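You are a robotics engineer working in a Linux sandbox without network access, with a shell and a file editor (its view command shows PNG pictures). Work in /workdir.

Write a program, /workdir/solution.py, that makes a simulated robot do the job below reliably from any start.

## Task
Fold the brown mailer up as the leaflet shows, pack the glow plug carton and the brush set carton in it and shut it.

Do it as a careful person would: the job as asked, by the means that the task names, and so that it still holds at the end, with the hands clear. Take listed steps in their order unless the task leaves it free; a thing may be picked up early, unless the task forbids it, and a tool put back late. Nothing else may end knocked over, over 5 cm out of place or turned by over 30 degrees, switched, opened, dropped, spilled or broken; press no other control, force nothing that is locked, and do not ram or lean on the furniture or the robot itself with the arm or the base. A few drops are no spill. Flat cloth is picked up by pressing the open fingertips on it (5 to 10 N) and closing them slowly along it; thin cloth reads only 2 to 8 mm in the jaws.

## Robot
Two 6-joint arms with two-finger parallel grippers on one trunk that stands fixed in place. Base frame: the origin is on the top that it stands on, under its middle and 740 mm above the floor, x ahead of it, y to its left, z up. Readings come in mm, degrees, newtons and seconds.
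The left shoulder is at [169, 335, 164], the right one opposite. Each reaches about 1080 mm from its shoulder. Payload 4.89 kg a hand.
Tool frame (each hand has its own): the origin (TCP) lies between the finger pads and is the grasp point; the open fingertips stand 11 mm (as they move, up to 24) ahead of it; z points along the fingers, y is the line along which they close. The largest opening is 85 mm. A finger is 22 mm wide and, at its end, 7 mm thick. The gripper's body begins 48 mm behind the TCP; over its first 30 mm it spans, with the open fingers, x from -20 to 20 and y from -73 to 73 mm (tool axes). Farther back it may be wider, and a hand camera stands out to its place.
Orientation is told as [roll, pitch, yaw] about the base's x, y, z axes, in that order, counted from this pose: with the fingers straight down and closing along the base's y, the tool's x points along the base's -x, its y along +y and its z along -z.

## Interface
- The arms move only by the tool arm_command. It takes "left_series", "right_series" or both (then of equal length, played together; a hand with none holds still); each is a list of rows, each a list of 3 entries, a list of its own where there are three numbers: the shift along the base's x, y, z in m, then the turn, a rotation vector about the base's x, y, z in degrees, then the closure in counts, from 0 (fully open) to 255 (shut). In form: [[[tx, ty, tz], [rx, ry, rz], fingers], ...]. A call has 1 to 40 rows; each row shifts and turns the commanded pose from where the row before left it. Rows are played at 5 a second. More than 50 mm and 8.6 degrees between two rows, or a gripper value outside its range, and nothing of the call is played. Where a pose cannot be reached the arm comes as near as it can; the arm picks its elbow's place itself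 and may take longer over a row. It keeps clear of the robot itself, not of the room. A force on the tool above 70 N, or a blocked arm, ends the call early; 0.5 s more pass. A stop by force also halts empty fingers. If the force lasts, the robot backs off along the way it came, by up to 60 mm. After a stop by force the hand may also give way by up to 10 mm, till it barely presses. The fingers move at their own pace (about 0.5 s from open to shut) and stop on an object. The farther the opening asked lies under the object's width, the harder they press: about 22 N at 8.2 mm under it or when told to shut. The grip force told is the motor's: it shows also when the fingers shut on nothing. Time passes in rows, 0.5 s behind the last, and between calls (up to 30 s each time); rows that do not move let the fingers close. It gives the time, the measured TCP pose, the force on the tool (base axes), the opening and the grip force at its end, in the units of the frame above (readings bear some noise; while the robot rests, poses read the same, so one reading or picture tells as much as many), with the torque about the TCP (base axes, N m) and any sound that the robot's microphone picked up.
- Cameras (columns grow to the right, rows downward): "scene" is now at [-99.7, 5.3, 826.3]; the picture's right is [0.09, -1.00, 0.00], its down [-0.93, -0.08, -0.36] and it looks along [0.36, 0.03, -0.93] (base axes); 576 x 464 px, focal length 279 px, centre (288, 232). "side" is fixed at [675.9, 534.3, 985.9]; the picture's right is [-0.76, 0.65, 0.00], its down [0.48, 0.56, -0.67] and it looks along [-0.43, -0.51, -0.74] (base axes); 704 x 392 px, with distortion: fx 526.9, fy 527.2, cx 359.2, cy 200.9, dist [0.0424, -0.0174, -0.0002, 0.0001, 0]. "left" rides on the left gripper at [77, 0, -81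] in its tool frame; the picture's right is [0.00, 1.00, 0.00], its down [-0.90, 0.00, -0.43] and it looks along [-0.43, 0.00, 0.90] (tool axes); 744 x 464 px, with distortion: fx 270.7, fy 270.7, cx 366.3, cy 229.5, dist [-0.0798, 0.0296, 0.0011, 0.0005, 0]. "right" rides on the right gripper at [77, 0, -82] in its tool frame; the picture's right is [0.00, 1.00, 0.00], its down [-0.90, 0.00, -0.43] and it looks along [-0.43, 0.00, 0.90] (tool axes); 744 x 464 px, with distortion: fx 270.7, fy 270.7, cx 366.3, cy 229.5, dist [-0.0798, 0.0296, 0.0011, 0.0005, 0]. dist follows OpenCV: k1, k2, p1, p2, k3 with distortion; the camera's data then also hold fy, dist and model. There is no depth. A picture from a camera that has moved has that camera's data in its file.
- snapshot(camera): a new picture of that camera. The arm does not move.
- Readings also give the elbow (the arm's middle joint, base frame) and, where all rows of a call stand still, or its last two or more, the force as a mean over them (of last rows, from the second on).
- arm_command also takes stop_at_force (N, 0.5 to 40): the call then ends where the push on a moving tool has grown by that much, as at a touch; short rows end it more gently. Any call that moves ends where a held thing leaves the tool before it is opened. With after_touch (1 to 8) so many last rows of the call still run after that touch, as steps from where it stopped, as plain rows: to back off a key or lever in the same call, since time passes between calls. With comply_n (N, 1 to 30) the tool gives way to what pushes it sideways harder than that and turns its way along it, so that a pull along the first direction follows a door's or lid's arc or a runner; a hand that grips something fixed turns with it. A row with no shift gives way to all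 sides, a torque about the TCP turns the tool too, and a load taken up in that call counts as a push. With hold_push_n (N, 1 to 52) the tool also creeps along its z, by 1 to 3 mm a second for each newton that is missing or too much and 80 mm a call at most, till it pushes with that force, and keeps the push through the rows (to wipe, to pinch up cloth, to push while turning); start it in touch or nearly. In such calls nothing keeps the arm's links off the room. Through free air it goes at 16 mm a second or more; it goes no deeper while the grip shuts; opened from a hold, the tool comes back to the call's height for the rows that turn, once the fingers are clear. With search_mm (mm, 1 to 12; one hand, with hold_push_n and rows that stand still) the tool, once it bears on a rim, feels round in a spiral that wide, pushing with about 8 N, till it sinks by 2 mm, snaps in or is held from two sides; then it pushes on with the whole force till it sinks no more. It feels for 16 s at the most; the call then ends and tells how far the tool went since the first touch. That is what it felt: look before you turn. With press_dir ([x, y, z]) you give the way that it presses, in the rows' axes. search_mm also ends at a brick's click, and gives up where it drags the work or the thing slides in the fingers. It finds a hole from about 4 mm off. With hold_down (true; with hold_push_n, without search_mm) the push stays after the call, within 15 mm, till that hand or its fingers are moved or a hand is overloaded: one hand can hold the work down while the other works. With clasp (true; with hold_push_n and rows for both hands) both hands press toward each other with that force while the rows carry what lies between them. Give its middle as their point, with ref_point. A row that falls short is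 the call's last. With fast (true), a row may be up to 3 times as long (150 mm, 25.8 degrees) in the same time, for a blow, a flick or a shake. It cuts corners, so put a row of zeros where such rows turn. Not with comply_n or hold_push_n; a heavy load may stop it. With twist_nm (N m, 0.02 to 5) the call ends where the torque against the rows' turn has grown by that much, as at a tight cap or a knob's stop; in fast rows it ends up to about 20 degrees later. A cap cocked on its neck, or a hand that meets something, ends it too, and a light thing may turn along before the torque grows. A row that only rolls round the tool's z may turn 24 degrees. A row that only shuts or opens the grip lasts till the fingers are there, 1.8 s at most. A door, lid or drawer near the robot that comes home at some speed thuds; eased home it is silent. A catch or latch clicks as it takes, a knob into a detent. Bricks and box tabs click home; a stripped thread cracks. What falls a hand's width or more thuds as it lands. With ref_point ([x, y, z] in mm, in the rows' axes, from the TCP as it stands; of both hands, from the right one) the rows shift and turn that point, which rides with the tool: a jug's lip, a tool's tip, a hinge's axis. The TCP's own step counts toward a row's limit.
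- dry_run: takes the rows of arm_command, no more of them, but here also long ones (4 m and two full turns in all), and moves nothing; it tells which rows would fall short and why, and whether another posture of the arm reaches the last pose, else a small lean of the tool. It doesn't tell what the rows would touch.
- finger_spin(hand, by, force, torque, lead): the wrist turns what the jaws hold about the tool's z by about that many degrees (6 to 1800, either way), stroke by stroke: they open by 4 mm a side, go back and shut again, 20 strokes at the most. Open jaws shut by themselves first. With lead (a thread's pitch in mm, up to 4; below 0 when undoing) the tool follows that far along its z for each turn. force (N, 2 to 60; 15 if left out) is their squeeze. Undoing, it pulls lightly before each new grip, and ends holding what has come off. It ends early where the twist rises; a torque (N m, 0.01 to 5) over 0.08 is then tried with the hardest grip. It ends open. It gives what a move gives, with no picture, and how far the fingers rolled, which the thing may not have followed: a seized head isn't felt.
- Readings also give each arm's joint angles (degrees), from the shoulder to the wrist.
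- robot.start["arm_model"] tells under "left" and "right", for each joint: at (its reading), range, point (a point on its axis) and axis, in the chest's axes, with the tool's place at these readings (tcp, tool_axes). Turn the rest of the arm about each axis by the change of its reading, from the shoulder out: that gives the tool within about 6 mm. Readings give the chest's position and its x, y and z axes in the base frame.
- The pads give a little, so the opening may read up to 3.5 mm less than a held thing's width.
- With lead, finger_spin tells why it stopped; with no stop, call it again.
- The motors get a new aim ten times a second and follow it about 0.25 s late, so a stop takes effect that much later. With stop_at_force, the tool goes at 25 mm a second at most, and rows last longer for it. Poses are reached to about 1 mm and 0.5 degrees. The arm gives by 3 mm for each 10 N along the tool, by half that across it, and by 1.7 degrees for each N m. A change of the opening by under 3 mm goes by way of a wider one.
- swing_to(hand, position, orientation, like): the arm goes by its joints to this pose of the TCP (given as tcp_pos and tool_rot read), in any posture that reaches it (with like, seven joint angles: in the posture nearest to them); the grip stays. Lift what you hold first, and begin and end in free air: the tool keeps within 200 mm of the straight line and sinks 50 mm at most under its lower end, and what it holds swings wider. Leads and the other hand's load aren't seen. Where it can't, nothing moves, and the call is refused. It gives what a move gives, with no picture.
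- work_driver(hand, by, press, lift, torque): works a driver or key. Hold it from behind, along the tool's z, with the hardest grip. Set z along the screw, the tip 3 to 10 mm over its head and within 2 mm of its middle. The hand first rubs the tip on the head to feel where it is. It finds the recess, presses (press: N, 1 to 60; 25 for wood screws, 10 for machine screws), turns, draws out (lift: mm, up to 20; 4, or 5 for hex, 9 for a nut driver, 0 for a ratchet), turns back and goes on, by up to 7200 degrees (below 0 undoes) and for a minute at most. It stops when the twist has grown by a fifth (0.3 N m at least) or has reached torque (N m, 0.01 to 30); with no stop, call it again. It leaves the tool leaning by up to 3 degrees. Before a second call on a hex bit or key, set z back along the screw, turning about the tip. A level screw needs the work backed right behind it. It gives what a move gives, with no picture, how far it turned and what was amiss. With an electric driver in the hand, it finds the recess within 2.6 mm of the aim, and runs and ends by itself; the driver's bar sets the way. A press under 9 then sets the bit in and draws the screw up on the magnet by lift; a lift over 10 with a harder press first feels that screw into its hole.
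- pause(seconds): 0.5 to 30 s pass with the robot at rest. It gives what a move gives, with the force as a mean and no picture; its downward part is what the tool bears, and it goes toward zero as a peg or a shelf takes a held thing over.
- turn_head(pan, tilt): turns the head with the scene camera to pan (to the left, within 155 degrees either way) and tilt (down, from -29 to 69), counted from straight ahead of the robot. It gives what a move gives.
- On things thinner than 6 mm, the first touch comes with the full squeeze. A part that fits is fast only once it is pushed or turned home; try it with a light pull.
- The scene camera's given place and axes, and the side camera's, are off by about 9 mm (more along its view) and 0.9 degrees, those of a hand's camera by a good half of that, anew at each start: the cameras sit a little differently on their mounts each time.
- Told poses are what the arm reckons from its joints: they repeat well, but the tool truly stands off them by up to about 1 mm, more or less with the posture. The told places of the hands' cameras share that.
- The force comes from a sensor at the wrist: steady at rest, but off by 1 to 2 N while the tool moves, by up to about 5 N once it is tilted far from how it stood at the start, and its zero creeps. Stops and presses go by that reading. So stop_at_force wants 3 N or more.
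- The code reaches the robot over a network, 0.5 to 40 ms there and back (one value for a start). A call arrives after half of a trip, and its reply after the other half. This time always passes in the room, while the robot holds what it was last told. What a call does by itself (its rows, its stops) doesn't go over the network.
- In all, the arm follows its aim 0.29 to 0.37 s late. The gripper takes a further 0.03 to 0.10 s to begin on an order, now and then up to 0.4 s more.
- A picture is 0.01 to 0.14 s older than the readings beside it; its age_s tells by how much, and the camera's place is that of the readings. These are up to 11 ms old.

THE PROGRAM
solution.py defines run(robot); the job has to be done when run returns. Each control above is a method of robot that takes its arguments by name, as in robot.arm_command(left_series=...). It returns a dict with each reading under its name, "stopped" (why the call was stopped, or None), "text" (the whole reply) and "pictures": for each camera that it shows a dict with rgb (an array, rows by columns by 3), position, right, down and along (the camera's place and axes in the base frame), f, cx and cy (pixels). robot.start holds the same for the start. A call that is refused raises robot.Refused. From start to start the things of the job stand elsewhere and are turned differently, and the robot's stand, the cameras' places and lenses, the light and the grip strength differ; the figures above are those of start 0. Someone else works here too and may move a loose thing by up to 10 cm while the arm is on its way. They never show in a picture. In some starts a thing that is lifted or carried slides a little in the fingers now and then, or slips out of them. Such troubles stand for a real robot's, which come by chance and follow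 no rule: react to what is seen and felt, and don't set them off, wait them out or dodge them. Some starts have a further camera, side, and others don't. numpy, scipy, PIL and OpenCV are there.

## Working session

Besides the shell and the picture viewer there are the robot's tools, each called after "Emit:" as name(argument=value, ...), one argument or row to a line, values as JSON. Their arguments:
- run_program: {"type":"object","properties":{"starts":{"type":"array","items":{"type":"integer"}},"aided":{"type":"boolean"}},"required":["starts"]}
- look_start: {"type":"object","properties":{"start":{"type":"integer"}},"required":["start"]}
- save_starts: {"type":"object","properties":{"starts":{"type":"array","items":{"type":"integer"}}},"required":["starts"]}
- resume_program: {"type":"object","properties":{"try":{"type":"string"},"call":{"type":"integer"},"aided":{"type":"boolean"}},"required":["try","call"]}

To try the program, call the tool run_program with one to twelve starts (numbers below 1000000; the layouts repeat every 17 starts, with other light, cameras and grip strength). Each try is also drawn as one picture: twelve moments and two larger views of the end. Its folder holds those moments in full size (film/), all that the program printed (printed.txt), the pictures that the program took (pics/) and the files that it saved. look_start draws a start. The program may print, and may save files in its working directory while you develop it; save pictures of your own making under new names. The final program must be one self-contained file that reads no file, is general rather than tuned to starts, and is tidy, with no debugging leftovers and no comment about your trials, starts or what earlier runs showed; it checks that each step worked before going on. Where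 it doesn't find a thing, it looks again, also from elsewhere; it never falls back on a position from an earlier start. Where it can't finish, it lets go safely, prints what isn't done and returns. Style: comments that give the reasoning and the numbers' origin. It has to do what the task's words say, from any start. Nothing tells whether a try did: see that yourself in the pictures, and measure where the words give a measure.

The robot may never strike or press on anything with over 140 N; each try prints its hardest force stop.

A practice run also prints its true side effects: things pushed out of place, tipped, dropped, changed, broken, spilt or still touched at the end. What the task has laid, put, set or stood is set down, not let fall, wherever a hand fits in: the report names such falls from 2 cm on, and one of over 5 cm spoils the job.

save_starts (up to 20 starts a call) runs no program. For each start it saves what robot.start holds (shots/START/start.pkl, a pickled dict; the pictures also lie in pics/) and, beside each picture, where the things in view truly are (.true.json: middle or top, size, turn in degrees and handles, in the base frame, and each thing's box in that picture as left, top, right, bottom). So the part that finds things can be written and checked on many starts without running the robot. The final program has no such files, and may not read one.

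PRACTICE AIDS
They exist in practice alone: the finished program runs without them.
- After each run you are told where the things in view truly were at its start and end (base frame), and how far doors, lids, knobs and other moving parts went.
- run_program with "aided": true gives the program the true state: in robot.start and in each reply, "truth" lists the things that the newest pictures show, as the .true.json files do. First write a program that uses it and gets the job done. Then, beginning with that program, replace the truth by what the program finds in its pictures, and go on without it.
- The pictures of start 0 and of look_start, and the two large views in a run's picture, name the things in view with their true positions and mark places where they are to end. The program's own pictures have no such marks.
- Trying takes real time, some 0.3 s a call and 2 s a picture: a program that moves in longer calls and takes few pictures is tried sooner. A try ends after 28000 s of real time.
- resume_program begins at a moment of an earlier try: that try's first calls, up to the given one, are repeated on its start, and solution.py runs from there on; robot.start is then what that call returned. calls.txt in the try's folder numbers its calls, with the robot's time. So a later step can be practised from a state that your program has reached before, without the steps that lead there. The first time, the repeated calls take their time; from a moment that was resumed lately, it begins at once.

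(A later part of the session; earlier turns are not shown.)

```bash
cd /workdir; cat src/c_moves.py src/d_see.py
```

```text
# ---------------------------------------------------------------- the hand movements of each fold
# All are given in the mailer's frame, with the working hand on its +Y side.

# A crease springs back to 0.6 of the angle at which it was held for some seconds, so each is
# held at about 152 degrees to stand square afterwards. Only the tuck is spared that: the lid has
# no latch and stays shut by the friction of the tuck, which must keep its spring.
DWELL = 6
STANDING = {'front': 88, 'back': 88, 'tuck': 15}
EARS = ('back ear', 'front ear')
FLAP = ('outer', 'top', 'inner')
EDGE = {'front': 65, 'tuck': 58}


def rest_pose(hand):
    """Out of the other arm's way, leaning so that the camera sees the work past the fingers."""
    return Pose(vec(300, SIGN[hand] * 330, 300), -SIGN[hand] * 90, vec(0, SIGN[hand] * 35, 0), 0)


def second_view(hand, middle):
    """Over the blank with the camera turned half round from rest: the two pictures tell its mount's error."""
    return Pose(vec(np.clip(middle[0] + 40, 270, 330), middle[1] / 2 + SIGN[hand] * 50, 310), SIGN[hand] * 90, 0 * UP, 0)


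def idle_poses(hand):
    """At rest, or swung outwards so that the other arm can reach in beside this one's foot."""
    s = SIGN[hand]
    return [rest_pose(hand)] + [Pose(vec(60, s * 420, 380) + 370 * heading(s * a), s * (a + 200), 0 * UP, 0) for a in (0, 55, 110)]


def against(f, panel, folds, point, cam, lean=(0, 0)):
    """The shut fingertips (22 x 14 mm) laid against the outside of a panel, at this flat point."""
    rotation, shift = placed(folds)[panel]
    outward = -rotation[:, 2]
    along = outward @ tool_axes(cam, vec(*lean, 0))
    reach = 11 * abs(along[0]) + 7 * abs(along[1]) + 12 * max(0, along[2])
    return f.tip(rotation @ vec(*point, 0) + shift + reach * outward, cam, 0, lean)


def edge_pose(f, panel, y, cam, u, a=0):
    """The side of the shut fingertips at u from the hinge of a panel's free edge that stands at angle a."""
    hinge, azimuth = {'front': (-54, 180), 'tuck': (224, 0)}[panel]
    out = heading(azimuth)
    point = vec(hinge, y, CARD / 2) + (u * cosd(a) + 1.8 * sind(a)) * out + (u * sind(a) - 1.8 * cosd(a)) * UP
    return f.tip(point, cam, 0, a / 5 * out[:2], off=(-11 * np.sign(cosd(cam - azimuth)), 0))


# The blank's inner corners, where a fingertip cannot slide off, and the way into each.
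NOOKS = (((236, 82.5), 225), ((67.5, 145.5), 225), ((-67.5, 145.5), 315))


def push_way(f, nook, direction, length, cam):
    """Shoving the flat blank by an inner corner, the fingertips just clear of the table."""
    spot, inward = vec(*nook[0], 1.2), heading(nook[1])
    start = f.tip(spot - 9 * inward, cam)
    return [raised(start, 40), start, f.tip(spot, cam), f.tip(spot + length * heading(direction), cam)]


def edge_hold(f, panel, y):
    """On the base, in line with the push on that edge, leaning away from it."""
    return f.tip((30, y, CARD), 90, 0, (8, 0)) if panel == 'front' else f.tip((20, y, CARD), 90, 0, (-10, 0))


def corner_hold(f, cam):
    """On the base's far corner, the fingers wide apart so that the mailer cannot turn under them."""
    return f.tip((25, -62, CARD), cam, 75, (6, 0))


def flap_hold(f, y):
    """On the far side flap, beyond the ears, so that the lid can lie over the base."""
    return f.tip((0, y, CARD), -90, 72, (0, (y + 205) * -0.6))


def slope(panel, folds):
    """The angle between the table and the front wall or the tuck."""
    return sum(folds.get(name, 0) for name in {'front': ('front',), 'tuck': ('back', 'lid', 'tuck')}[panel])


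def pinch_pose(f, panel, folds, y, cam, slant, r=24, w=0, aside=0):
    """Pinching the front wall or the tuck at this slant, r from its crease; aside counts outwards."""
    rotation, shift = placed(folds)[panel]
    crease = rotation @ vec(PANELS[panel].hinge[0], y, CARD / 2) + shift
    out = heading(PANELS[panel].azimuth)
    tips = crease + (r * cosd(slant) + aside * sind(slant)) * out + (r * sind(slant) - aside * cosd(slant)) * UP
    return f.tip(tips, cam, w, (90 - slant) * out[:2])


def catch_way(f, panel, folds, y, cam=90):
    """Down over the panel's free edge. If the panel lies low, the outer finger gets under it and draws it up."""
    slant = np.clip(slope(panel, folds), 62, 100)
    low = EDGE[panel] * sind(max(0, slant - slope(panel, folds)))
    closing = [pinch_pose(f, panel, folds, y, cam, slant, 24 + t * low / 3.5, t * (38 + low / 3), t * 0.55 * low)
               for t in (1, 0.75, 0.5, 0.25, 0)]
    return [withdrawn(closing[0], 65), *closing]


def carry_pose(f, back, cam, r=24):
    """Holding the tuck, with lid and back wall stretched in line at this angle."""
    return pinch_pose(f, 'tuck', {'back': back}, 0, cam, np.interp(back, (0, 28, 80, 115), (62, 88, 92, 104)), r)


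def back_sweep(f, cam):
    """The fingertip starts near the tuck's end and climbs: friction then lifts the card instead of
    buckling it. Once the lid is clear of the knuckles it slides down to the wall itself."""
    def at(a, r):
        return against(f, 'back', {'back': a}, (54 + r, 10), cam)
    there = [raised(at(38, 192), 130)] + [at(a, min(204, 177 + 0.4 * a)) for a in steps(38, 128, 7.5)]
    there += [at(128, 150), at(128, 100), at(130, 50), at(145, 50), at(158, 50)]
    back = [at(140, 50), at(128, 50), at(126, 200)] + [at(a, 204) for a in steps(118, 78, 8)]
    return there, back + [raised(back[-1], 60)]


def front_sweep(f, cam):
    def at(a):
        return against(f, 'front', {'front': a}, (-54 - max(50, 64 - a / 4), 60), cam, (-15, 6))
    start = f.tip((-134, 60, 7), cam, 0, (-15, 6))
    there = [withdrawn(start, 90), start] + [at(a) for a in steps(22, 158, 10)]
    return there, [at(a) for a in (135, 115, 95, 75)] + [withdrawn(at(70), 60)]


def ear_sweep(f, ear):
    x, lean = (82, (-18, 42)) if ear == 'back ear' else (-80, (-8, 25))

    def at(a):
        return against(f, (ear, 1), {**STANDING, (ear, 1): a}, (x, 127), 180, lean)
    start = f.tip((np.sign(x) * 92, 150, 28), 180, 0, lean)
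    there = [withdrawn(start, 70), start] + [at(a) for a in steps(-25, 153, 12)]
    return there, [at(a) for a in (135, 115, 95, 75)] + [withdrawn(at(70), 70)]


def wing_sweep(f):
    lean = (-32, 35)

    def at(a):
        return against(f, ('wing', 1), {**STANDING, ('wing', 1): a}, (164, 122), 180, lean)
    start = f.tip((88, 130, 112), 180, 0, lean)
    there = [withdrawn(start, 90), start] + [at(a) for a in steps(-20, 153, 12)]
    return there, [at(a) for a in (135, 115, 95, 75)] + [withdrawn(at(70), 70)]


def clamp_pose(f, z=CARD, w=0, tilt=0):
    """Pinching the front wall down at its foot; tilt rocks the mailer about its far side."""
    arm = vec(0, 40.5, z)
    return f.tip(vec(-54, -90.5, 0) + turn(vec(tilt, 0, 0)) @ arm, -90, w, (0, -tilt))


def clamp_way(f):
    """In from the front, where the knuckles pass the tuck."""
    return [f.tip((-90, -50, 130), -90, 32), f.tip((-75, -50, 82), -90, 32), clamp_pose(f, 76, 32), clamp_pose(f, 8, 32)]


def roll_way(f):
    """One finger raises the side flap, tips it over the ears and draws it down inside, the other
    backing the wall. It keeps its place on the card: dragged inwards, a fingertip folds up."""
    def at(y, z, w=30, lean=20, back=7):
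        return f.tip((-20, y, z), 180, w, (-6, lean), off=(0, -w / 2 - back))

    def about(y, z, a, r):
        """The spot r from the hinge (y, z) on the outside of card that stands at angle a."""
        return y + r * cosd(a) + 1.5 * sind(a), z + r * sind(a) - 1.5 * cosd(a)
    enter = [at(245, 110, 0), at(245, 13, 0), at(219, 13, 0)]
    rise = [at(83 + 136 * cosd(a), 136 * sind(a) - 20, 0 if a < 35 else 30) for a in steps(16, 65, 7)]
    rise += [at(*about(90.5, 1.5, a, r)) for a, r in ((72, 108), (80, 103), (88, 100))]
    tip = [at(*about(90.5, 66.5, a, 34), 30, 29 - a / 10) for a in steps(100, 160, 15)]
    tip += [at(*about(84, 67, a, 20.5), w, lean, 0)
            for a, w, lean in ((170, 30, 12), (185, 30, 12), (200, 30, 11), (215, 30, 9), (232, 30, 6))]
    home = [lock_pose(f, 42, 30, 10, 81), lock_pose(f, 34, 34, 22, 80), lock_pose(f, 26, 34, 35, 80)]
    home += [lock_pose(f, z, w, 35, y) for z, w, y in ((26, 27, 83), (27.5, 20, 85), (29, 13, 86.5), (31, 0, 87.3))]
    return enter, rise, tip, home


def lock_pose(f, z, w, lean=35, y=87.3):
    """Astride the side wall, leaning so far that the palm meets its top before the fingertips meet the base."""
    return f.tip((-21 + 1.5 * lean, y, z), 180, w, (-lean, 0))


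def nudge_way(f):
    """A fingertip behind the wing rocks the back wall forward: it then settles at its most upright."""
    return [f.tip((x, 108, z), 180) for x, z in ((105, 215), (105, 135), (56, 135), (100, 135), (100, 215))]


def rim_hold(f):
    """On the outer half of the far side wall's top, outside the wing's path."""
    return f.tip((5, -92, 68), -90, 0, (0, -15), off=(-3, 0))


def fork_pose(f, lid, tuck, w=38, hinge=(53, 66.5)):
    """Fingers astride the lid's front corner: one sets the lid's angle, one the tuck's."""
    lean = np.interp(lid, (0, 55, 80), (24, -8, 0))
    corner = vec(*hinge) + 105 * vec(-sind(lid), cosd(lid))
    normals = np.array([(cosd(a), sind(a)) for a in (lid, lid + tuck)])
    across = normals @ vec(cosd(lean), -sind(lean))
    x, z = np.linalg.solve(normals, normals @ corner + CARD / 2 - across * vec(w, -w) / 2)
    return f.tip((x, 0, z), 90, w, (lean, 0))


Carton = namedtuple('Carton', 'name colour size')
CARTONS = (Carton('glow plug carton', 'yellow', (110, 52, 18)), Carton('brush set carton', 'blue', (78, 48, 19)))


def carton_grasp(f, carton, cam, lean, shut=False):
    """Across the carton's width, the fingertips 7 mm over the table; f has X along the carton."""
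    open_ = f.tip((0, 0, 7 + 11 * sind(abs(lean))), cam, carton.size[1], (lean, 0))
    return open_._replace(w=0 if shut else carton.size[1] + 24)


def carton_corners(carton):
    return vec(*carton.size) * vec((1, 1, 0), (1, -1, 0), (-1, -1, 0), (-1, 1, 0)) / 2


def carton_shove(f, carton, direction, length, cam, lean):
    """The shut fingers push through the carton's middle."""
    ahead = heading(direction)
    touch = -(abs(ahead) @ carton.size / 2 + 9) * ahead + (5 + 11 * sind(norm(lean))) * UP
    start, end = (f.tip(touch + by * ahead, cam, 0, lean) for by in (-12, length))
    return [raised(start, 45), start, end, raised(f.tip(touch + (length - 12) * ahead, cam, 0, lean), 45)]


def pack_pose(f, carton, cam, lean, z):
    """The grasp, for a carton whose underside is at z, lying along the box. The hand tips forward
    a little so that its knuckles pass the lid."""
    held = carton_grasp(Frame(0, 0, 90), carton, cam, lean)
    axes = tool_axes(held.cam, held.lean)
    tips = held.tcp + tip_length(carton.size[1]) * axes[:, 2] + vec(-2, 0, z)
    return f.tip(tips, held.cam, carton.size[1], (-6, lean))._replace(w=0)


# What each step asks of the arms, for the planner: the holding hand's pose, and telling poses of
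# the working hand, each with the folds that the mailer has then.

def front_edge_needs(f, folds, y, cam):
    return edge_hold(f, 'front', y), [(edge_pose(f, 'front', y, cam, 73), folds),
                                      (edge_pose(f, 'front', y, cam, 65, 80), {**folds, 'front': 80})]


def tuck_edge_needs(f, folds, y, cam):
    return edge_hold(f, 'tuck', y), [(edge_pose(f, 'tuck', y, cam, 66), folds),
                                     (edge_pose(f, 'tuck', y, cam, 58, 80), {**folds, 'tuck': 80})]


def front_needs(f, folds, holding_cam, cam):
    there = front_sweep(f, cam)[0]
    return corner_hold(f, holding_cam), [(there[1], folds), (there[-1], {**folds, 'front': 154})]


def back_needs(f, folds, y, cam):
    there = back_sweep(f, cam)[0]
    poses = [(there[-1], 154), (there[13], 128), (there[1], 60)] + [(carry_pose(f, a, cam), a) for a in (80, 115)]
    return flap_hold(f, y), [(catch_way(f, 'tuck', folds, 0, cam)[1], folds)] + [(pose, {**folds, 'back': a}) for pose, a in poses]


def side_needs(f, folds):
    enter, rise, tip, home = roll_way(f)
    poses = [way[i] for way in (ear_sweep(f, EARS[0])[0], ear_sweep(f, EARS[1])[0], wing_sweep(f)[0]) for i in (1, 9, -1)]
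    poses += [enter[1], tip[4], home[0], lock_pose(f, 1, 0)]
    return clamp_pose(f), [(pose, folds) for pose in poses] + [(rise[4], {**folds, ('outer', 1): 45})]


def pack_needs(f, folds):
    return None, [(pack_pose(f, CARTONS[0], cam, 0, z), folds) for cam, z in ((0, 15), (0, 110))]


def shut_needs(f, folds):
    return rim_hold(f), [(fork_pose(f, lid, 115), {**folds, 'lid': lid, 'tuck': 115}) for lid in (0, 55, 80)]


def handle_needs(f, folds, panel, y):
    return None, [(pose, folds) for pose in catch_way(f, panel, folds, y)[3::-3]]


def front_handle_needs(f, folds, y):
    return handle_needs(f, folds, 'front', y)


def tuck_handle_needs(f, folds, y):
    return handle_needs(f, folds, 'tuck', y)


# The front wall has a thumb notch in its middle.
OPTIONS = {front_edge_needs: [(y, cam) for y in (28, -28, 58, -58) for cam in (180, 0)],
           tuck_edge_needs: [(y, cam) for y in (0, 42, -42) for cam in (0, 180)],
           front_needs: [(holding_cam, cam) for holding_cam in (0, 180) for cam in (90, 180)],
           back_needs: [(y, cam) for y in (-205, -175) for cam in (90, -90)],
           side_needs: [()], pack_needs: [()], shut_needs: [()],
           front_handle_needs: [(26,), (-26,), (58,), (-58,)], tuck_handle_needs: [(0,), (40,), (-40,)]}
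# ---------------------------------------------------------------- pictures

def colour_masks(rgb):
    """Hues as measured: mat 170-188, card 30-35, yellow carton 38-46, blue carton 215-219."""
    hsv = cv2.cvtColor(cv2.GaussianBlur(rgb, (0, 0), 0.8).astype(np.float32) / 255, cv2.COLOR_RGB2HSV)
    hue, saturation, value = np.moveaxis(hsv, 2, 0)
    return {'mat': (abs(hue - 177) < 22) & (saturation > 0.14),
            'card': (abs(hue - 31) < 14) & (saturation > 0.24) & (saturation < 0.57),
            'white': (saturation < 0.2) & (value > 1.15 * np.median(value)),
            'yellow': (abs(hue - 44) < 12) & (saturation > 0.57),
            'blue': (abs(hue - 220) < 12) & (saturation > 0.42)}


class View:
    """A picture with its camera, its colours and the pixels that the robot itself hides."""

    def __init__(self, name, picture, links):
        self.name, self.rgb = name, np.ascontiguousarray(picture['rgb'], np.uint8)
        self.position = vec(*picture['position'])
        self.axes = np.array([picture[k] for k in ('right', 'down', 'along')], float).T
        self.focal = vec(picture['f'], picture.get('fy', picture['f']))
        self.centre, self.dist = vec(picture['cx'], picture['cy']), picture.get('dist', np.zeros(5))
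        self.picture, self.links = picture, links
        self.masks = colour_masks(self.rgb)
        hidden = np.zeros(self.rgb.shape[:2], np.uint8)
        for first, last, radius in zip(*links):
            balls = first + np.linspace(0, 1, 30)[:, None] * (last - first)
            for ball in balls[norm(balls - self.position) > radius + 25]:
                rays = ball + (radius + 8) * BALL
                pixels, ahead = self.project(rays, clip=True)
                if ahead.any():
                    cv2.fillConvexPoly(hidden, cv2.convexHull(pixels[ahead].astype(np.int32)), 1)
        self.masks['clear'] = hidden == 0

    def project(self, points, error=np.zeros(6), clip=False):
        """Pixels of these points, and which are in the picture. error: the mount's shift and turn."""
        local = ((points - self.position) @ self.axes - error[:3]) @ turn(error[3:])
        ahead = local[..., 2] > 5
        flat = local[..., :2] / np.maximum(local[..., 2:], 5)
        x, y, rr = flat[..., 0], flat[..., 1], np.minimum(dot(flat, flat), 3.5)
        k1, k2, p1, p2, k3 = self.dist
        flat = flat * (1 + rr * (k1 + rr * (k2 + rr * k3)))[..., None]
        flat += np.stack([2 * p1 * x * y + p2 * (rr + 2 * x * x), p1 * (rr + 2 * y * y) + 2 * p2 * x * y], -1)
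        pixels = self.centre + self.focal * flat - 0.5
        size = vec(*self.rgb.shape[1::-1])
        return pixels, ahead if clip else ahead & ((pixels > 2) & (pixels < size - 3)).all(-1)

    def shows(self, points, colour, error=np.zeros(6)):
        pixels, inside = self.project(points, error)
        column, row = np.moveaxis(np.where(inside[..., None], pixels + 0.5, 0).astype(int), -1, 0)
        return inside & self.masks['clear'][row, column] & self.masks[colour][row, column]


BALL = np.array([cosd(up) * heading(a) + sind(up) * UP for up in range(-75, 90, 30) for a in range(0, 360, 30)])

# ---------------------------------------------------------------- the table and what stands on it

CELL = 5
CORNER = vec(-500, -850, 0)
PLAN = CORNER + CELL * np.moveaxis(np.indices((270, 340, 1)), 0, -1)[:, :, 0]


def filled(points):
    """The convex hull of these points, on the plan."""
    mask = np.zeros(PLAN.shape[:2], np.uint8)
    cells = np.round((points - CORNER)[:, 1::-1] / CELL).astype(np.int32)
    return cv2.fillConvexPoly(mask, cv2.convexHull(cells), 1) > 0


def blobs(mask, least):
    """The patches of a plan mask that are larger than `least` square millimetres, largest first."""
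    labels, count = ndimage.label(mask)
    sizes = np.bincount(labels.ravel())
    return [labels == i for i in sorted(range(1, count + 1), key=lambda i: -sizes[i]) if sizes[i] * CELL ** 2 > least]


def grown(mask, by):
    return ndimage.distance_transform_edt(~mask) * CELL <= by


def lookup(field, points):
    cells = np.round((points - CORNER) / CELL).astype(int)
    return field[tuple(np.clip(cells[..., i], 0, n - 1) for i, n in enumerate(field.shape))]


class Room:
    """Where the table ends and how far everything else is from any point above it."""

    def __init__(self, views, covered):
        """covered: the part of the plan that the mailer and the cartons cover."""
        def seen(colour):
            return np.any([view.shows(PLAN, colour) for view in views], 0)
        self.mat = ndimage.binary_opening(seen('mat'), iterations=2)
        near = [patch for patch in blobs(self.mat, 8000) if norm(PLAN[patch]).min() < 600]
        if not near:
            raise Trouble('the table was not found')
        table = filled(PLAN[np.any(near, 0)])
        self.inside = CELL * (ndimage.distance_transform_edt(table) - ndimage.distance_transform_edt(~table))
        strange = seen('clear') & ~seen('mat') & ~grown(covered, 15) & (self.inside > 25)
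        self.height = np.zeros(table.shape)
        # The leaflet leans back from its foot by 36 degrees; the other things count as 110 mm high.
        sheets = blobs(ndimage.binary_opening(strange & seen('white')), 3000)
        if sheets:
            pieces = [sheet for sheet in sheets if norm(PLAN[sheet].mean(0) - PLAN[sheets[0]].mean(0)) < 380]
            leaflet = filled(PLAN[np.any(pieces, 0)])
            self.height = np.minimum(ndimage.distance_transform_edt(leaflet) * CELL * 1.38, 270)
            strange &= ~grown(leaflet, 25)
        for patch in blobs(ndimage.binary_opening(strange, iterations=3), 1500):
            self.height[patch] = 110
        self.arrange([])

    def arrange(self, footprints, blank=None):
        """Work the distances out anew, with cartons and the flat blank on these parts of the plan."""
        height = np.max([self.height] + [25 * footprint for footprint in footprints], 0)
        solid = height[..., None] > CELL * np.arange(66)
        taken = height > 0 if blank is None else (height > 0) | blank
        self.flat = CELL * ndimage.distance_transform_edt(~taken) - CELL / 2
        self.free = CELL * ndimage.distance_transform_edt(~solid).astype(np.float32) - CELL / 2
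```

```bash
cd /workdir; cat src/e_plan.py
```

```text
# ---------------------------------------------------------------- planning where to work
# The arms' common reach is small, so the mailer is slid to a fit place for each step. A place is
# rated by its least margin in mm; a joint's degrees count as about what the tool moves for them.

Step = namedtuple('Step', 'needs folds sides', defaults=((1, -1),))
Way = namedtuple('Way', 'margin hand s option')
Grasp = namedtuple('Grasp', 'hand idle cam lean')
HOPELESS, ENOUGH, AMPLE = -15, 8, 25
GRID_STEP, GRID_CORNER, GRID_SHAPE = vec(18, 18, 10), vec(0, -252, -180), (22, 29, 36)
NODES = np.indices(GRID_SHAPE).reshape(3, -1).T
PLACES = GRID_CORNER + GRID_STEP * NODES
# A degree's turn moves the blank's rim by about 3 mm.
EFFORT = vec(1, 1, 3)


def mirrored(folds, s):
    return {(name[0], s * name[1]) if isinstance(name, tuple) else name: a for name, a in folds.items()}


def spread_out(points, count):
    """So many of the points, as far apart as may be."""
    chosen = list(points[:1])
    while 0 < len(chosen) < count:
        chosen.append(points[norm(points[:, None] - np.array(chosen)).min(1).argmax()])
    return np.array(chosen).reshape(-1, 3)


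def some(links, rows, columns=slice(None)):
    return links[0][rows, columns], links[1][rows, columns], links[2][columns]


def between(one, other, count):
    """Places on the straight way from one to the other, turning the short way round."""
    change = other - one
    return one + np.linspace(0, 1, count)[:, None] * vec(*change[:2], wrap(change[2]))


def effort(one, other):
    change = other - one
    change[..., 2] = wrap(change[..., 2])
    return norm(change * EFFORT)


def aloofness(spots):
    """How far outside the stretch of table on which the mailer is slid and turned."""
    return abs(spots[..., 1]) - 380


def shoved(f, spot, shift):
    """Where a push at a spot takes the flat blank: friction acts about its centre of area, at a mean 130 mm."""
    place = f.place
    for _ in range(10):
        at, centre = carried(place[None], [spot * vec(1, f.s, 0), (65, 0, 0)])[0]
        spin = np.degrees(np.cross(at - centre, shift / 10)[2] / (130 ** 2 + dot(at - centre, at - centre)))
        place = at + shift / 10 + turn(spin * UP) @ (place * vec(1, 1, 0) - at) + (place[2] + spin) * UP
    return place


class Planner:
    def __init__(self, room):
        self.room, self.shapes, self.barred = room, {}, []

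    def choices(self, step):
        """Hand, side and option for a step, without those that were lately tried in vain."""
        ways = [(hand, s, option) for option in OPTIONS[step.needs] for s in step.sides for hand in HANDS]
        return [way for way in ways if (step.needs, *way) not in self.barred] or ways

    def shape(self, folds):
        """The mailer's points, and a few of those that stand up: what lies flat passes under the robot."""
        key = str(sorted(folds.items(), key=str))
        if key not in self.shapes:
            points = card_points(folds)
            self.shapes[key] = points, spread_out(points[points[:, 2] > 12], 22)
        return self.shapes[key]

    def arm_margin(self, hand, pose, places=HERE):
        """The joints' limits are 159 (elbow, where the arm meets itself) and 175 (roll)."""
        arm = posture(hand, pose, places)
        margin = np.min([5 * (156 - arm.elbow), 2 * (arm.elbow - 15), 3 * (170 - abs(arm.roll))], 0)
        live = margin > HOPELESS
        first, last, radii = some(arm.links, live, slice(5, None))
        clear = np.minimum(lookup(self.room.free, first), lookup(self.room.free, last)) - radii
        tips = carried(places[live], [withdrawn(pose, -tip_length(pose.w)).tcp])[:, 0]
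        margin[live] = np.min([margin[live], clear.min(1), lookup(self.room.free, tips) - 12,
                               gap(some(arm.links, live, slice(4, None)), MAST, 8),
                               gap(some(arm.links, live, slice(7, None)), some(arm.links, live, slice(3)), 20)], 0)
        return margin, arm.links

    def margins(self, needs, folds, hand, s, option, places):
        f = Frame(0, 0, 0, s)
        hold, work = needs(f, mirrored(folds, s), *option)
        base = np.pad(PANELS['base'].outline, ((0, 0), (0, 1)))
        margin = lookup(self.room.inside, carried(places, base)).min(1) + 5
        if hold is None:
            other = posture(OTHER[hand], rest_pose(OTHER[hand]), 0 * places).links
        else:
            other = posture(OTHER[hand], hold, places).links
            margin = np.minimum(margin, lookup(self.room.inside, carried(places, [hold.tcp])[:, 0]) - 25)
            live = margin > HOPELESS
            margin[live] = np.minimum(margin[live], self.free_margin(OTHER[hand], [hold, withdrawn(hold, 100)], None, places[live]))
        for pose, shape in work:
            live = np.flatnonzero(margin > HOPELESS)
            own, links = self.arm_margin(hand, pose, places[live])
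            margin[live] = np.minimum(margin[live], own)
            links, live = some(links, own > HOPELESS), live[own > HOPELESS]
            if not len(live):
                break
            points, high = (carried(places[live], f.world(p)) for p in self.shape(shape))
            found = [margin[live], gap(links, some(other, live), GUARDS), lookup(self.room.free, points).min(1) + 5]
            if high.shape[1]:
                for thing in (MAST, some(links, slice(None), slice(7)), some(other, live, slice(7))):
                    found.append(ball_gap(high, thing))
            margin[live] = np.min(found, 0)
        return np.clip(margin, HOPELESS, AMPLE)

    def ways(self, step, f):
        """The ways to do a step with the mailer where it is, best first."""
        return sorted((Way(self.margins(step.needs, step.folds, *way, f.place[None])[0], *way) for way in self.choices(step)),
                      key=lambda way: -way.margin)

    def best_margins(self, step, places):
        best = np.full(len(places), float(HOPELESS))
        for way in self.choices(step):
            lacking = best < AMPLE
            if lacking.any():
                best[lacking] = np.maximum(best[lacking], self.margins(step.needs, step.folds, *way, places[lacking]))
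        return best

    def costs_from(self, place, margin):
        """The cost of sliding from the place to each node of the grid, dear where the margin is small."""
        toll = np.where(margin > HOPELESS / 2, 1 + (np.maximum(0, 12 - margin) / 3) ** 2, np.inf)
        near = np.argsort(effort(place, PLACES))[:8]
        links = [(np.full(8, len(PLACES)), near, (effort(place, PLACES[near]) + 1) * np.minimum(toll[near], 200))]
        for step in np.indices((3, 3, 3)).reshape(3, -1).T - 1:
            if step.any():
                to = np.ravel_multi_index((NODES + step).T, GRID_SHAPE, mode=('clip', 'clip', 'wrap'))
                at = np.flatnonzero(np.isfinite(toll[to]) & ((NODES[to] - NODES)[:, :2] == step[:2]).all(1))
                links.append((at, to[at], norm(step * GRID_STEP * EFFORT) * toll[to[at]]))
        at, to, cost = (np.concatenate(part) for part in zip(*links))
        costs, before = dijkstra(sparse.csr_matrix((cost, (at, to)), (len(PLACES) + 1,) * 2),
                                 indices=len(PLACES), return_predecessors=True)
        return costs[:-1], before

    def slide(self, handle, step, then, f):
        """How to take hold of the mailer and through which places to slide it for a step; None if
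        that gains nothing. Places near the middle, and those that suit the next step too, come first."""
        best, found = self.ways(step, f)[0].margin - 22, None
        rated = np.full(len(PLACES), np.nan)
        for grip in [way for way in self.ways(Step(handle, step.folds), f) if way.margin > -3][:5]:
            if best > AMPLE - 10:
                break
            costs, before = self.costs_from(f.place, self.margins(handle, step.folds, *grip[1:], PLACES))
            loss = costs / 100 + np.maximum(0, abs(PLACES[:, 1]) - 110) / 15 + max(0, ENOUGH - grip.margin)
            for batch in np.array_split(np.argsort(loss), 40):
                batch = batch[AMPLE - loss[batch] > best]
                if not len(batch):
                    break
                new = batch[np.isnan(rated[batch])]
                rated[new] = self.best_margins(step, PLACES[new])
                rated[new[rated[new] < 3]] = -np.inf
                if then:
                    new = new[rated[new] - loss[new] > best]
                    rated[new] -= np.maximum(0, 15 - self.best_margins(then, PLACES[new])) / 3
                node = batch[np.argmax(rated[batch] - loss[batch])]
                if rated[node] - loss[node] > best:
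                    best, path = rated[node] - loss[node], [node]
                    while before[path[0]] < len(PLACES):
                        path.insert(0, before[path[0]])
                    found = grip, [f.place, *PLACES[path]]
        return found and (found[0], self.straightened(handle, step.folds, *found))

    def straightened(self, handle, folds, grip, places):
        """Leave out the places that a straight slide passes just as safely."""
        margin = self.margins(handle, folds, *grip[1:], np.array(places))
        kept = [0]
        while kept[-1] < len(places) - 1:
            i = kept[-1]
            kept.append(next((k for k in range(len(places) - 1, i + 1, -1)
                              if self.margins(handle, folds, *grip[1:], between(places[i], places[k], 25)).min()
                              >= min(12, margin[i:k + 1].min()) - 1), i + 1))
        return [places[i] for i in kept]

    def push(self, f, steps_wanted):
        """The shove of the flat blank after which one of these steps is best done: hand and poses."""
        pushes = []
        for s, nook, turned, length in itertools.product((1, -1), NOOKS, (-35, 0, 35), (25, 50, 80, 120)):
            g = f.side(s)
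            after = shoved(g, vec(*nook[0], 0), length * g.axes @ heading(nook[1] + turned))
            ways = [(hand, push_way(g, nook, nook[1] + turned, length, cam)) for hand in HANDS for cam in (0, 180)]
            reach = [self.free_margin(hand, way[1::2])[0] for hand, way in ways]
            # On its way the blank must come no nearer to anything than it is.
            clear = lookup(self.room.free, carried(between(f.place, after, 6), self.shape({})[0])).min(1)
            if max(reach) > 3 and clear.min() >= min(clear[0] - 3, 10):
                pushes.append((after, length, ways[int(np.argmax(reach))]))
        if pushes:
            places, lengths, ways = zip(*pushes)
            # A shove ends some 10 mm and 5 degrees off what is foreseen, so its neighbours count too.
            misses = vec(10, 10, 5) * np.vstack([HERE, np.eye(3), -np.eye(3)])
            around = (np.array(places)[:, None] + misses).reshape(-1, 3)
            score = np.max([self.best_margins(step, around) for step in steps_wanted], 0)
            return ways[int(np.argmax(score.reshape(len(places), -1).mean(1) - np.array(lengths) / 30))]

    def free_margin(self, hand, poses, other=None, places=HERE):
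        """For these poses, carried to each of the places, with the other hand at the given pose or at rest."""
        other = posture(OTHER[hand], other or rest_pose(OTHER[hand])).links
        margin = np.full(len(places), float(AMPLE))
        for pose in poses:
            live = np.flatnonzero(margin > HOPELESS)
            own, links = self.arm_margin(hand, pose, places[live])
            margin[live] = np.minimum(margin[live], own)
            live = live[own > HOPELESS]
            margin[live] = np.minimum(margin[live], gap(some(links, own > HOPELESS), other, GUARDS))
        return margin

    def grasps(self, carton, places):
        """For a carton at each of the places, the ways to pick it up and what each is worth."""
        ways, worth = [], []
        for hand, cam, lean in itertools.product(HANDS, (0, 180), (0, 15, -15, 30, -30)):
            grasp = carton_grasp(Frame(0, 0, 0), carton, cam, lean)
            for i, idle in enumerate(idle_poses(OTHER[hand])):
                margin = self.free_margin(hand, [grasp, raised(grasp, 45)], idle, places)
                ways.append(Grasp(hand, idle, cam, lean))
                worth.append(np.where(margin > 0, 10 + np.minimum(margin, 15) - abs(lean) / 6 - i, margin))
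        return ways, np.array(worth)

    def parking(self, carton, grasp):
        """A free spot outside the folding's stretch, on the hand's own side if may be; or None."""
        room = self.room
        free = room.mat & (room.inside > 55) & (room.flat > 90)
        spots = PLAN[::4, ::4][free[::4, ::4]]
        spots = spots[(spots[:, 0] > 100) & (aloofness(spots) > 0) & (norm(abs(spots) - vec(60, 420, 0)) > 200)]
        spots = np.vstack([spots + turned * UP for turned in range(0, 360, 20)])
        held = carton_grasp(Frame(0, 0, 0), carton, grasp.cam, grasp.lean)
        margin = self.free_margin(grasp.hand, [held, raised(held, 45)], None, spots)
        roll = abs(posture(grasp.hand, held, spots).roll)
        score = 4 * margin - roll / 5 - norm(spots[:, :2] - vec(300, SIGN[grasp.hand] * 480)) / 6
        return spots[np.argmax(np.where(margin > 5, score, -np.inf))] if (margin > 5).any() else None

    def nudges(self, carton, place):
        """The shoves that bring a carton from beside an arm's foot to where it can be picked up, best first."""
        f = Frame(*place)
        shoves = list(itertools.product((0, 90, 180, 270), (40, 70, 100)))
        after = np.array([place + length * heading(f.angle + way) for way, length in shoves])
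        outward = f.local(f.origin + heading(atand(place[1] - 420 * np.sign(place[1]), place[0] - 60)))[:2]
        found = []
        for (way, length), there, worth in zip(shoves, after, self.grasps(carton, after)[1].max(0)):
            passed = carried(between(place, there, 5), carton_corners(carton))
            clear = lookup(self.room.flat, passed).min(1)
            if clear.min() < min(clear[0] - 3, 10) or lookup(self.room.inside, there) < 45:
                continue
            for hand, cam, lean in itertools.product(HANDS, (90, -90, 0, 180), (0, 20, 35)):
                poses = carton_shove(f, carton, way, length, way + cam, lean * outward)
                for i, idle in enumerate(idle_poses(OTHER[hand])):
                    margin = self.free_margin(hand, poses[:3], idle)[0]
                    if margin > -8:
                        found.append((worth + min(margin, 10) - length / 20 - i / 2 - 2 * (cam % 180 == 0), hand, idle, poses))
        return [nudge[1:] for nudge in sorted(found, key=lambda nudge: -nudge[0])]

    def routes(self, hand, start, goal, other, card, heights):
        """Up, across and down: first the ways that keep clear of the robot, the room and the card's points."""
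        def over(pose, height):
            least, top = min(5, self.free_margin(hand, [pose], other)[0] - 3), 0
            for rise in steps(0, max(0, height - pose.tcp[2]), 40)[1:]:
                if self.free_margin(hand, [raised(pose, rise)], other)[0] < least:
                    break
                top = rise
            return raised(pose, top)
        tight = []
        for via, height in itertools.product((None, (330, 0), (400, SIGN[hand] * 280), (220, 0), (480, 0)), heights):
            way = [over(start, height), over(goal, height)]
            if via:
                way.insert(1, blend(*(unwound(hand, pose) for pose in way), 0.5)._replace(tcp=vec(*via, height)))
            poses = sampled(hand, way, 45, 20)[:-1]
            margin = self.free_margin(hand, poses, other)[0]
            if len(card) and poses:
                margin = min(margin, *(ball_gap(card[None], posture(hand, pose).links)[0] for pose in poses))
            if margin >= 5:
                yield [*way, goal]
            elif margin > HOPELESS:
                tight.append((margin, [*way, goal]))
        yield from (way for _, way in sorted(tight, key=lambda route: -route[0]))
```

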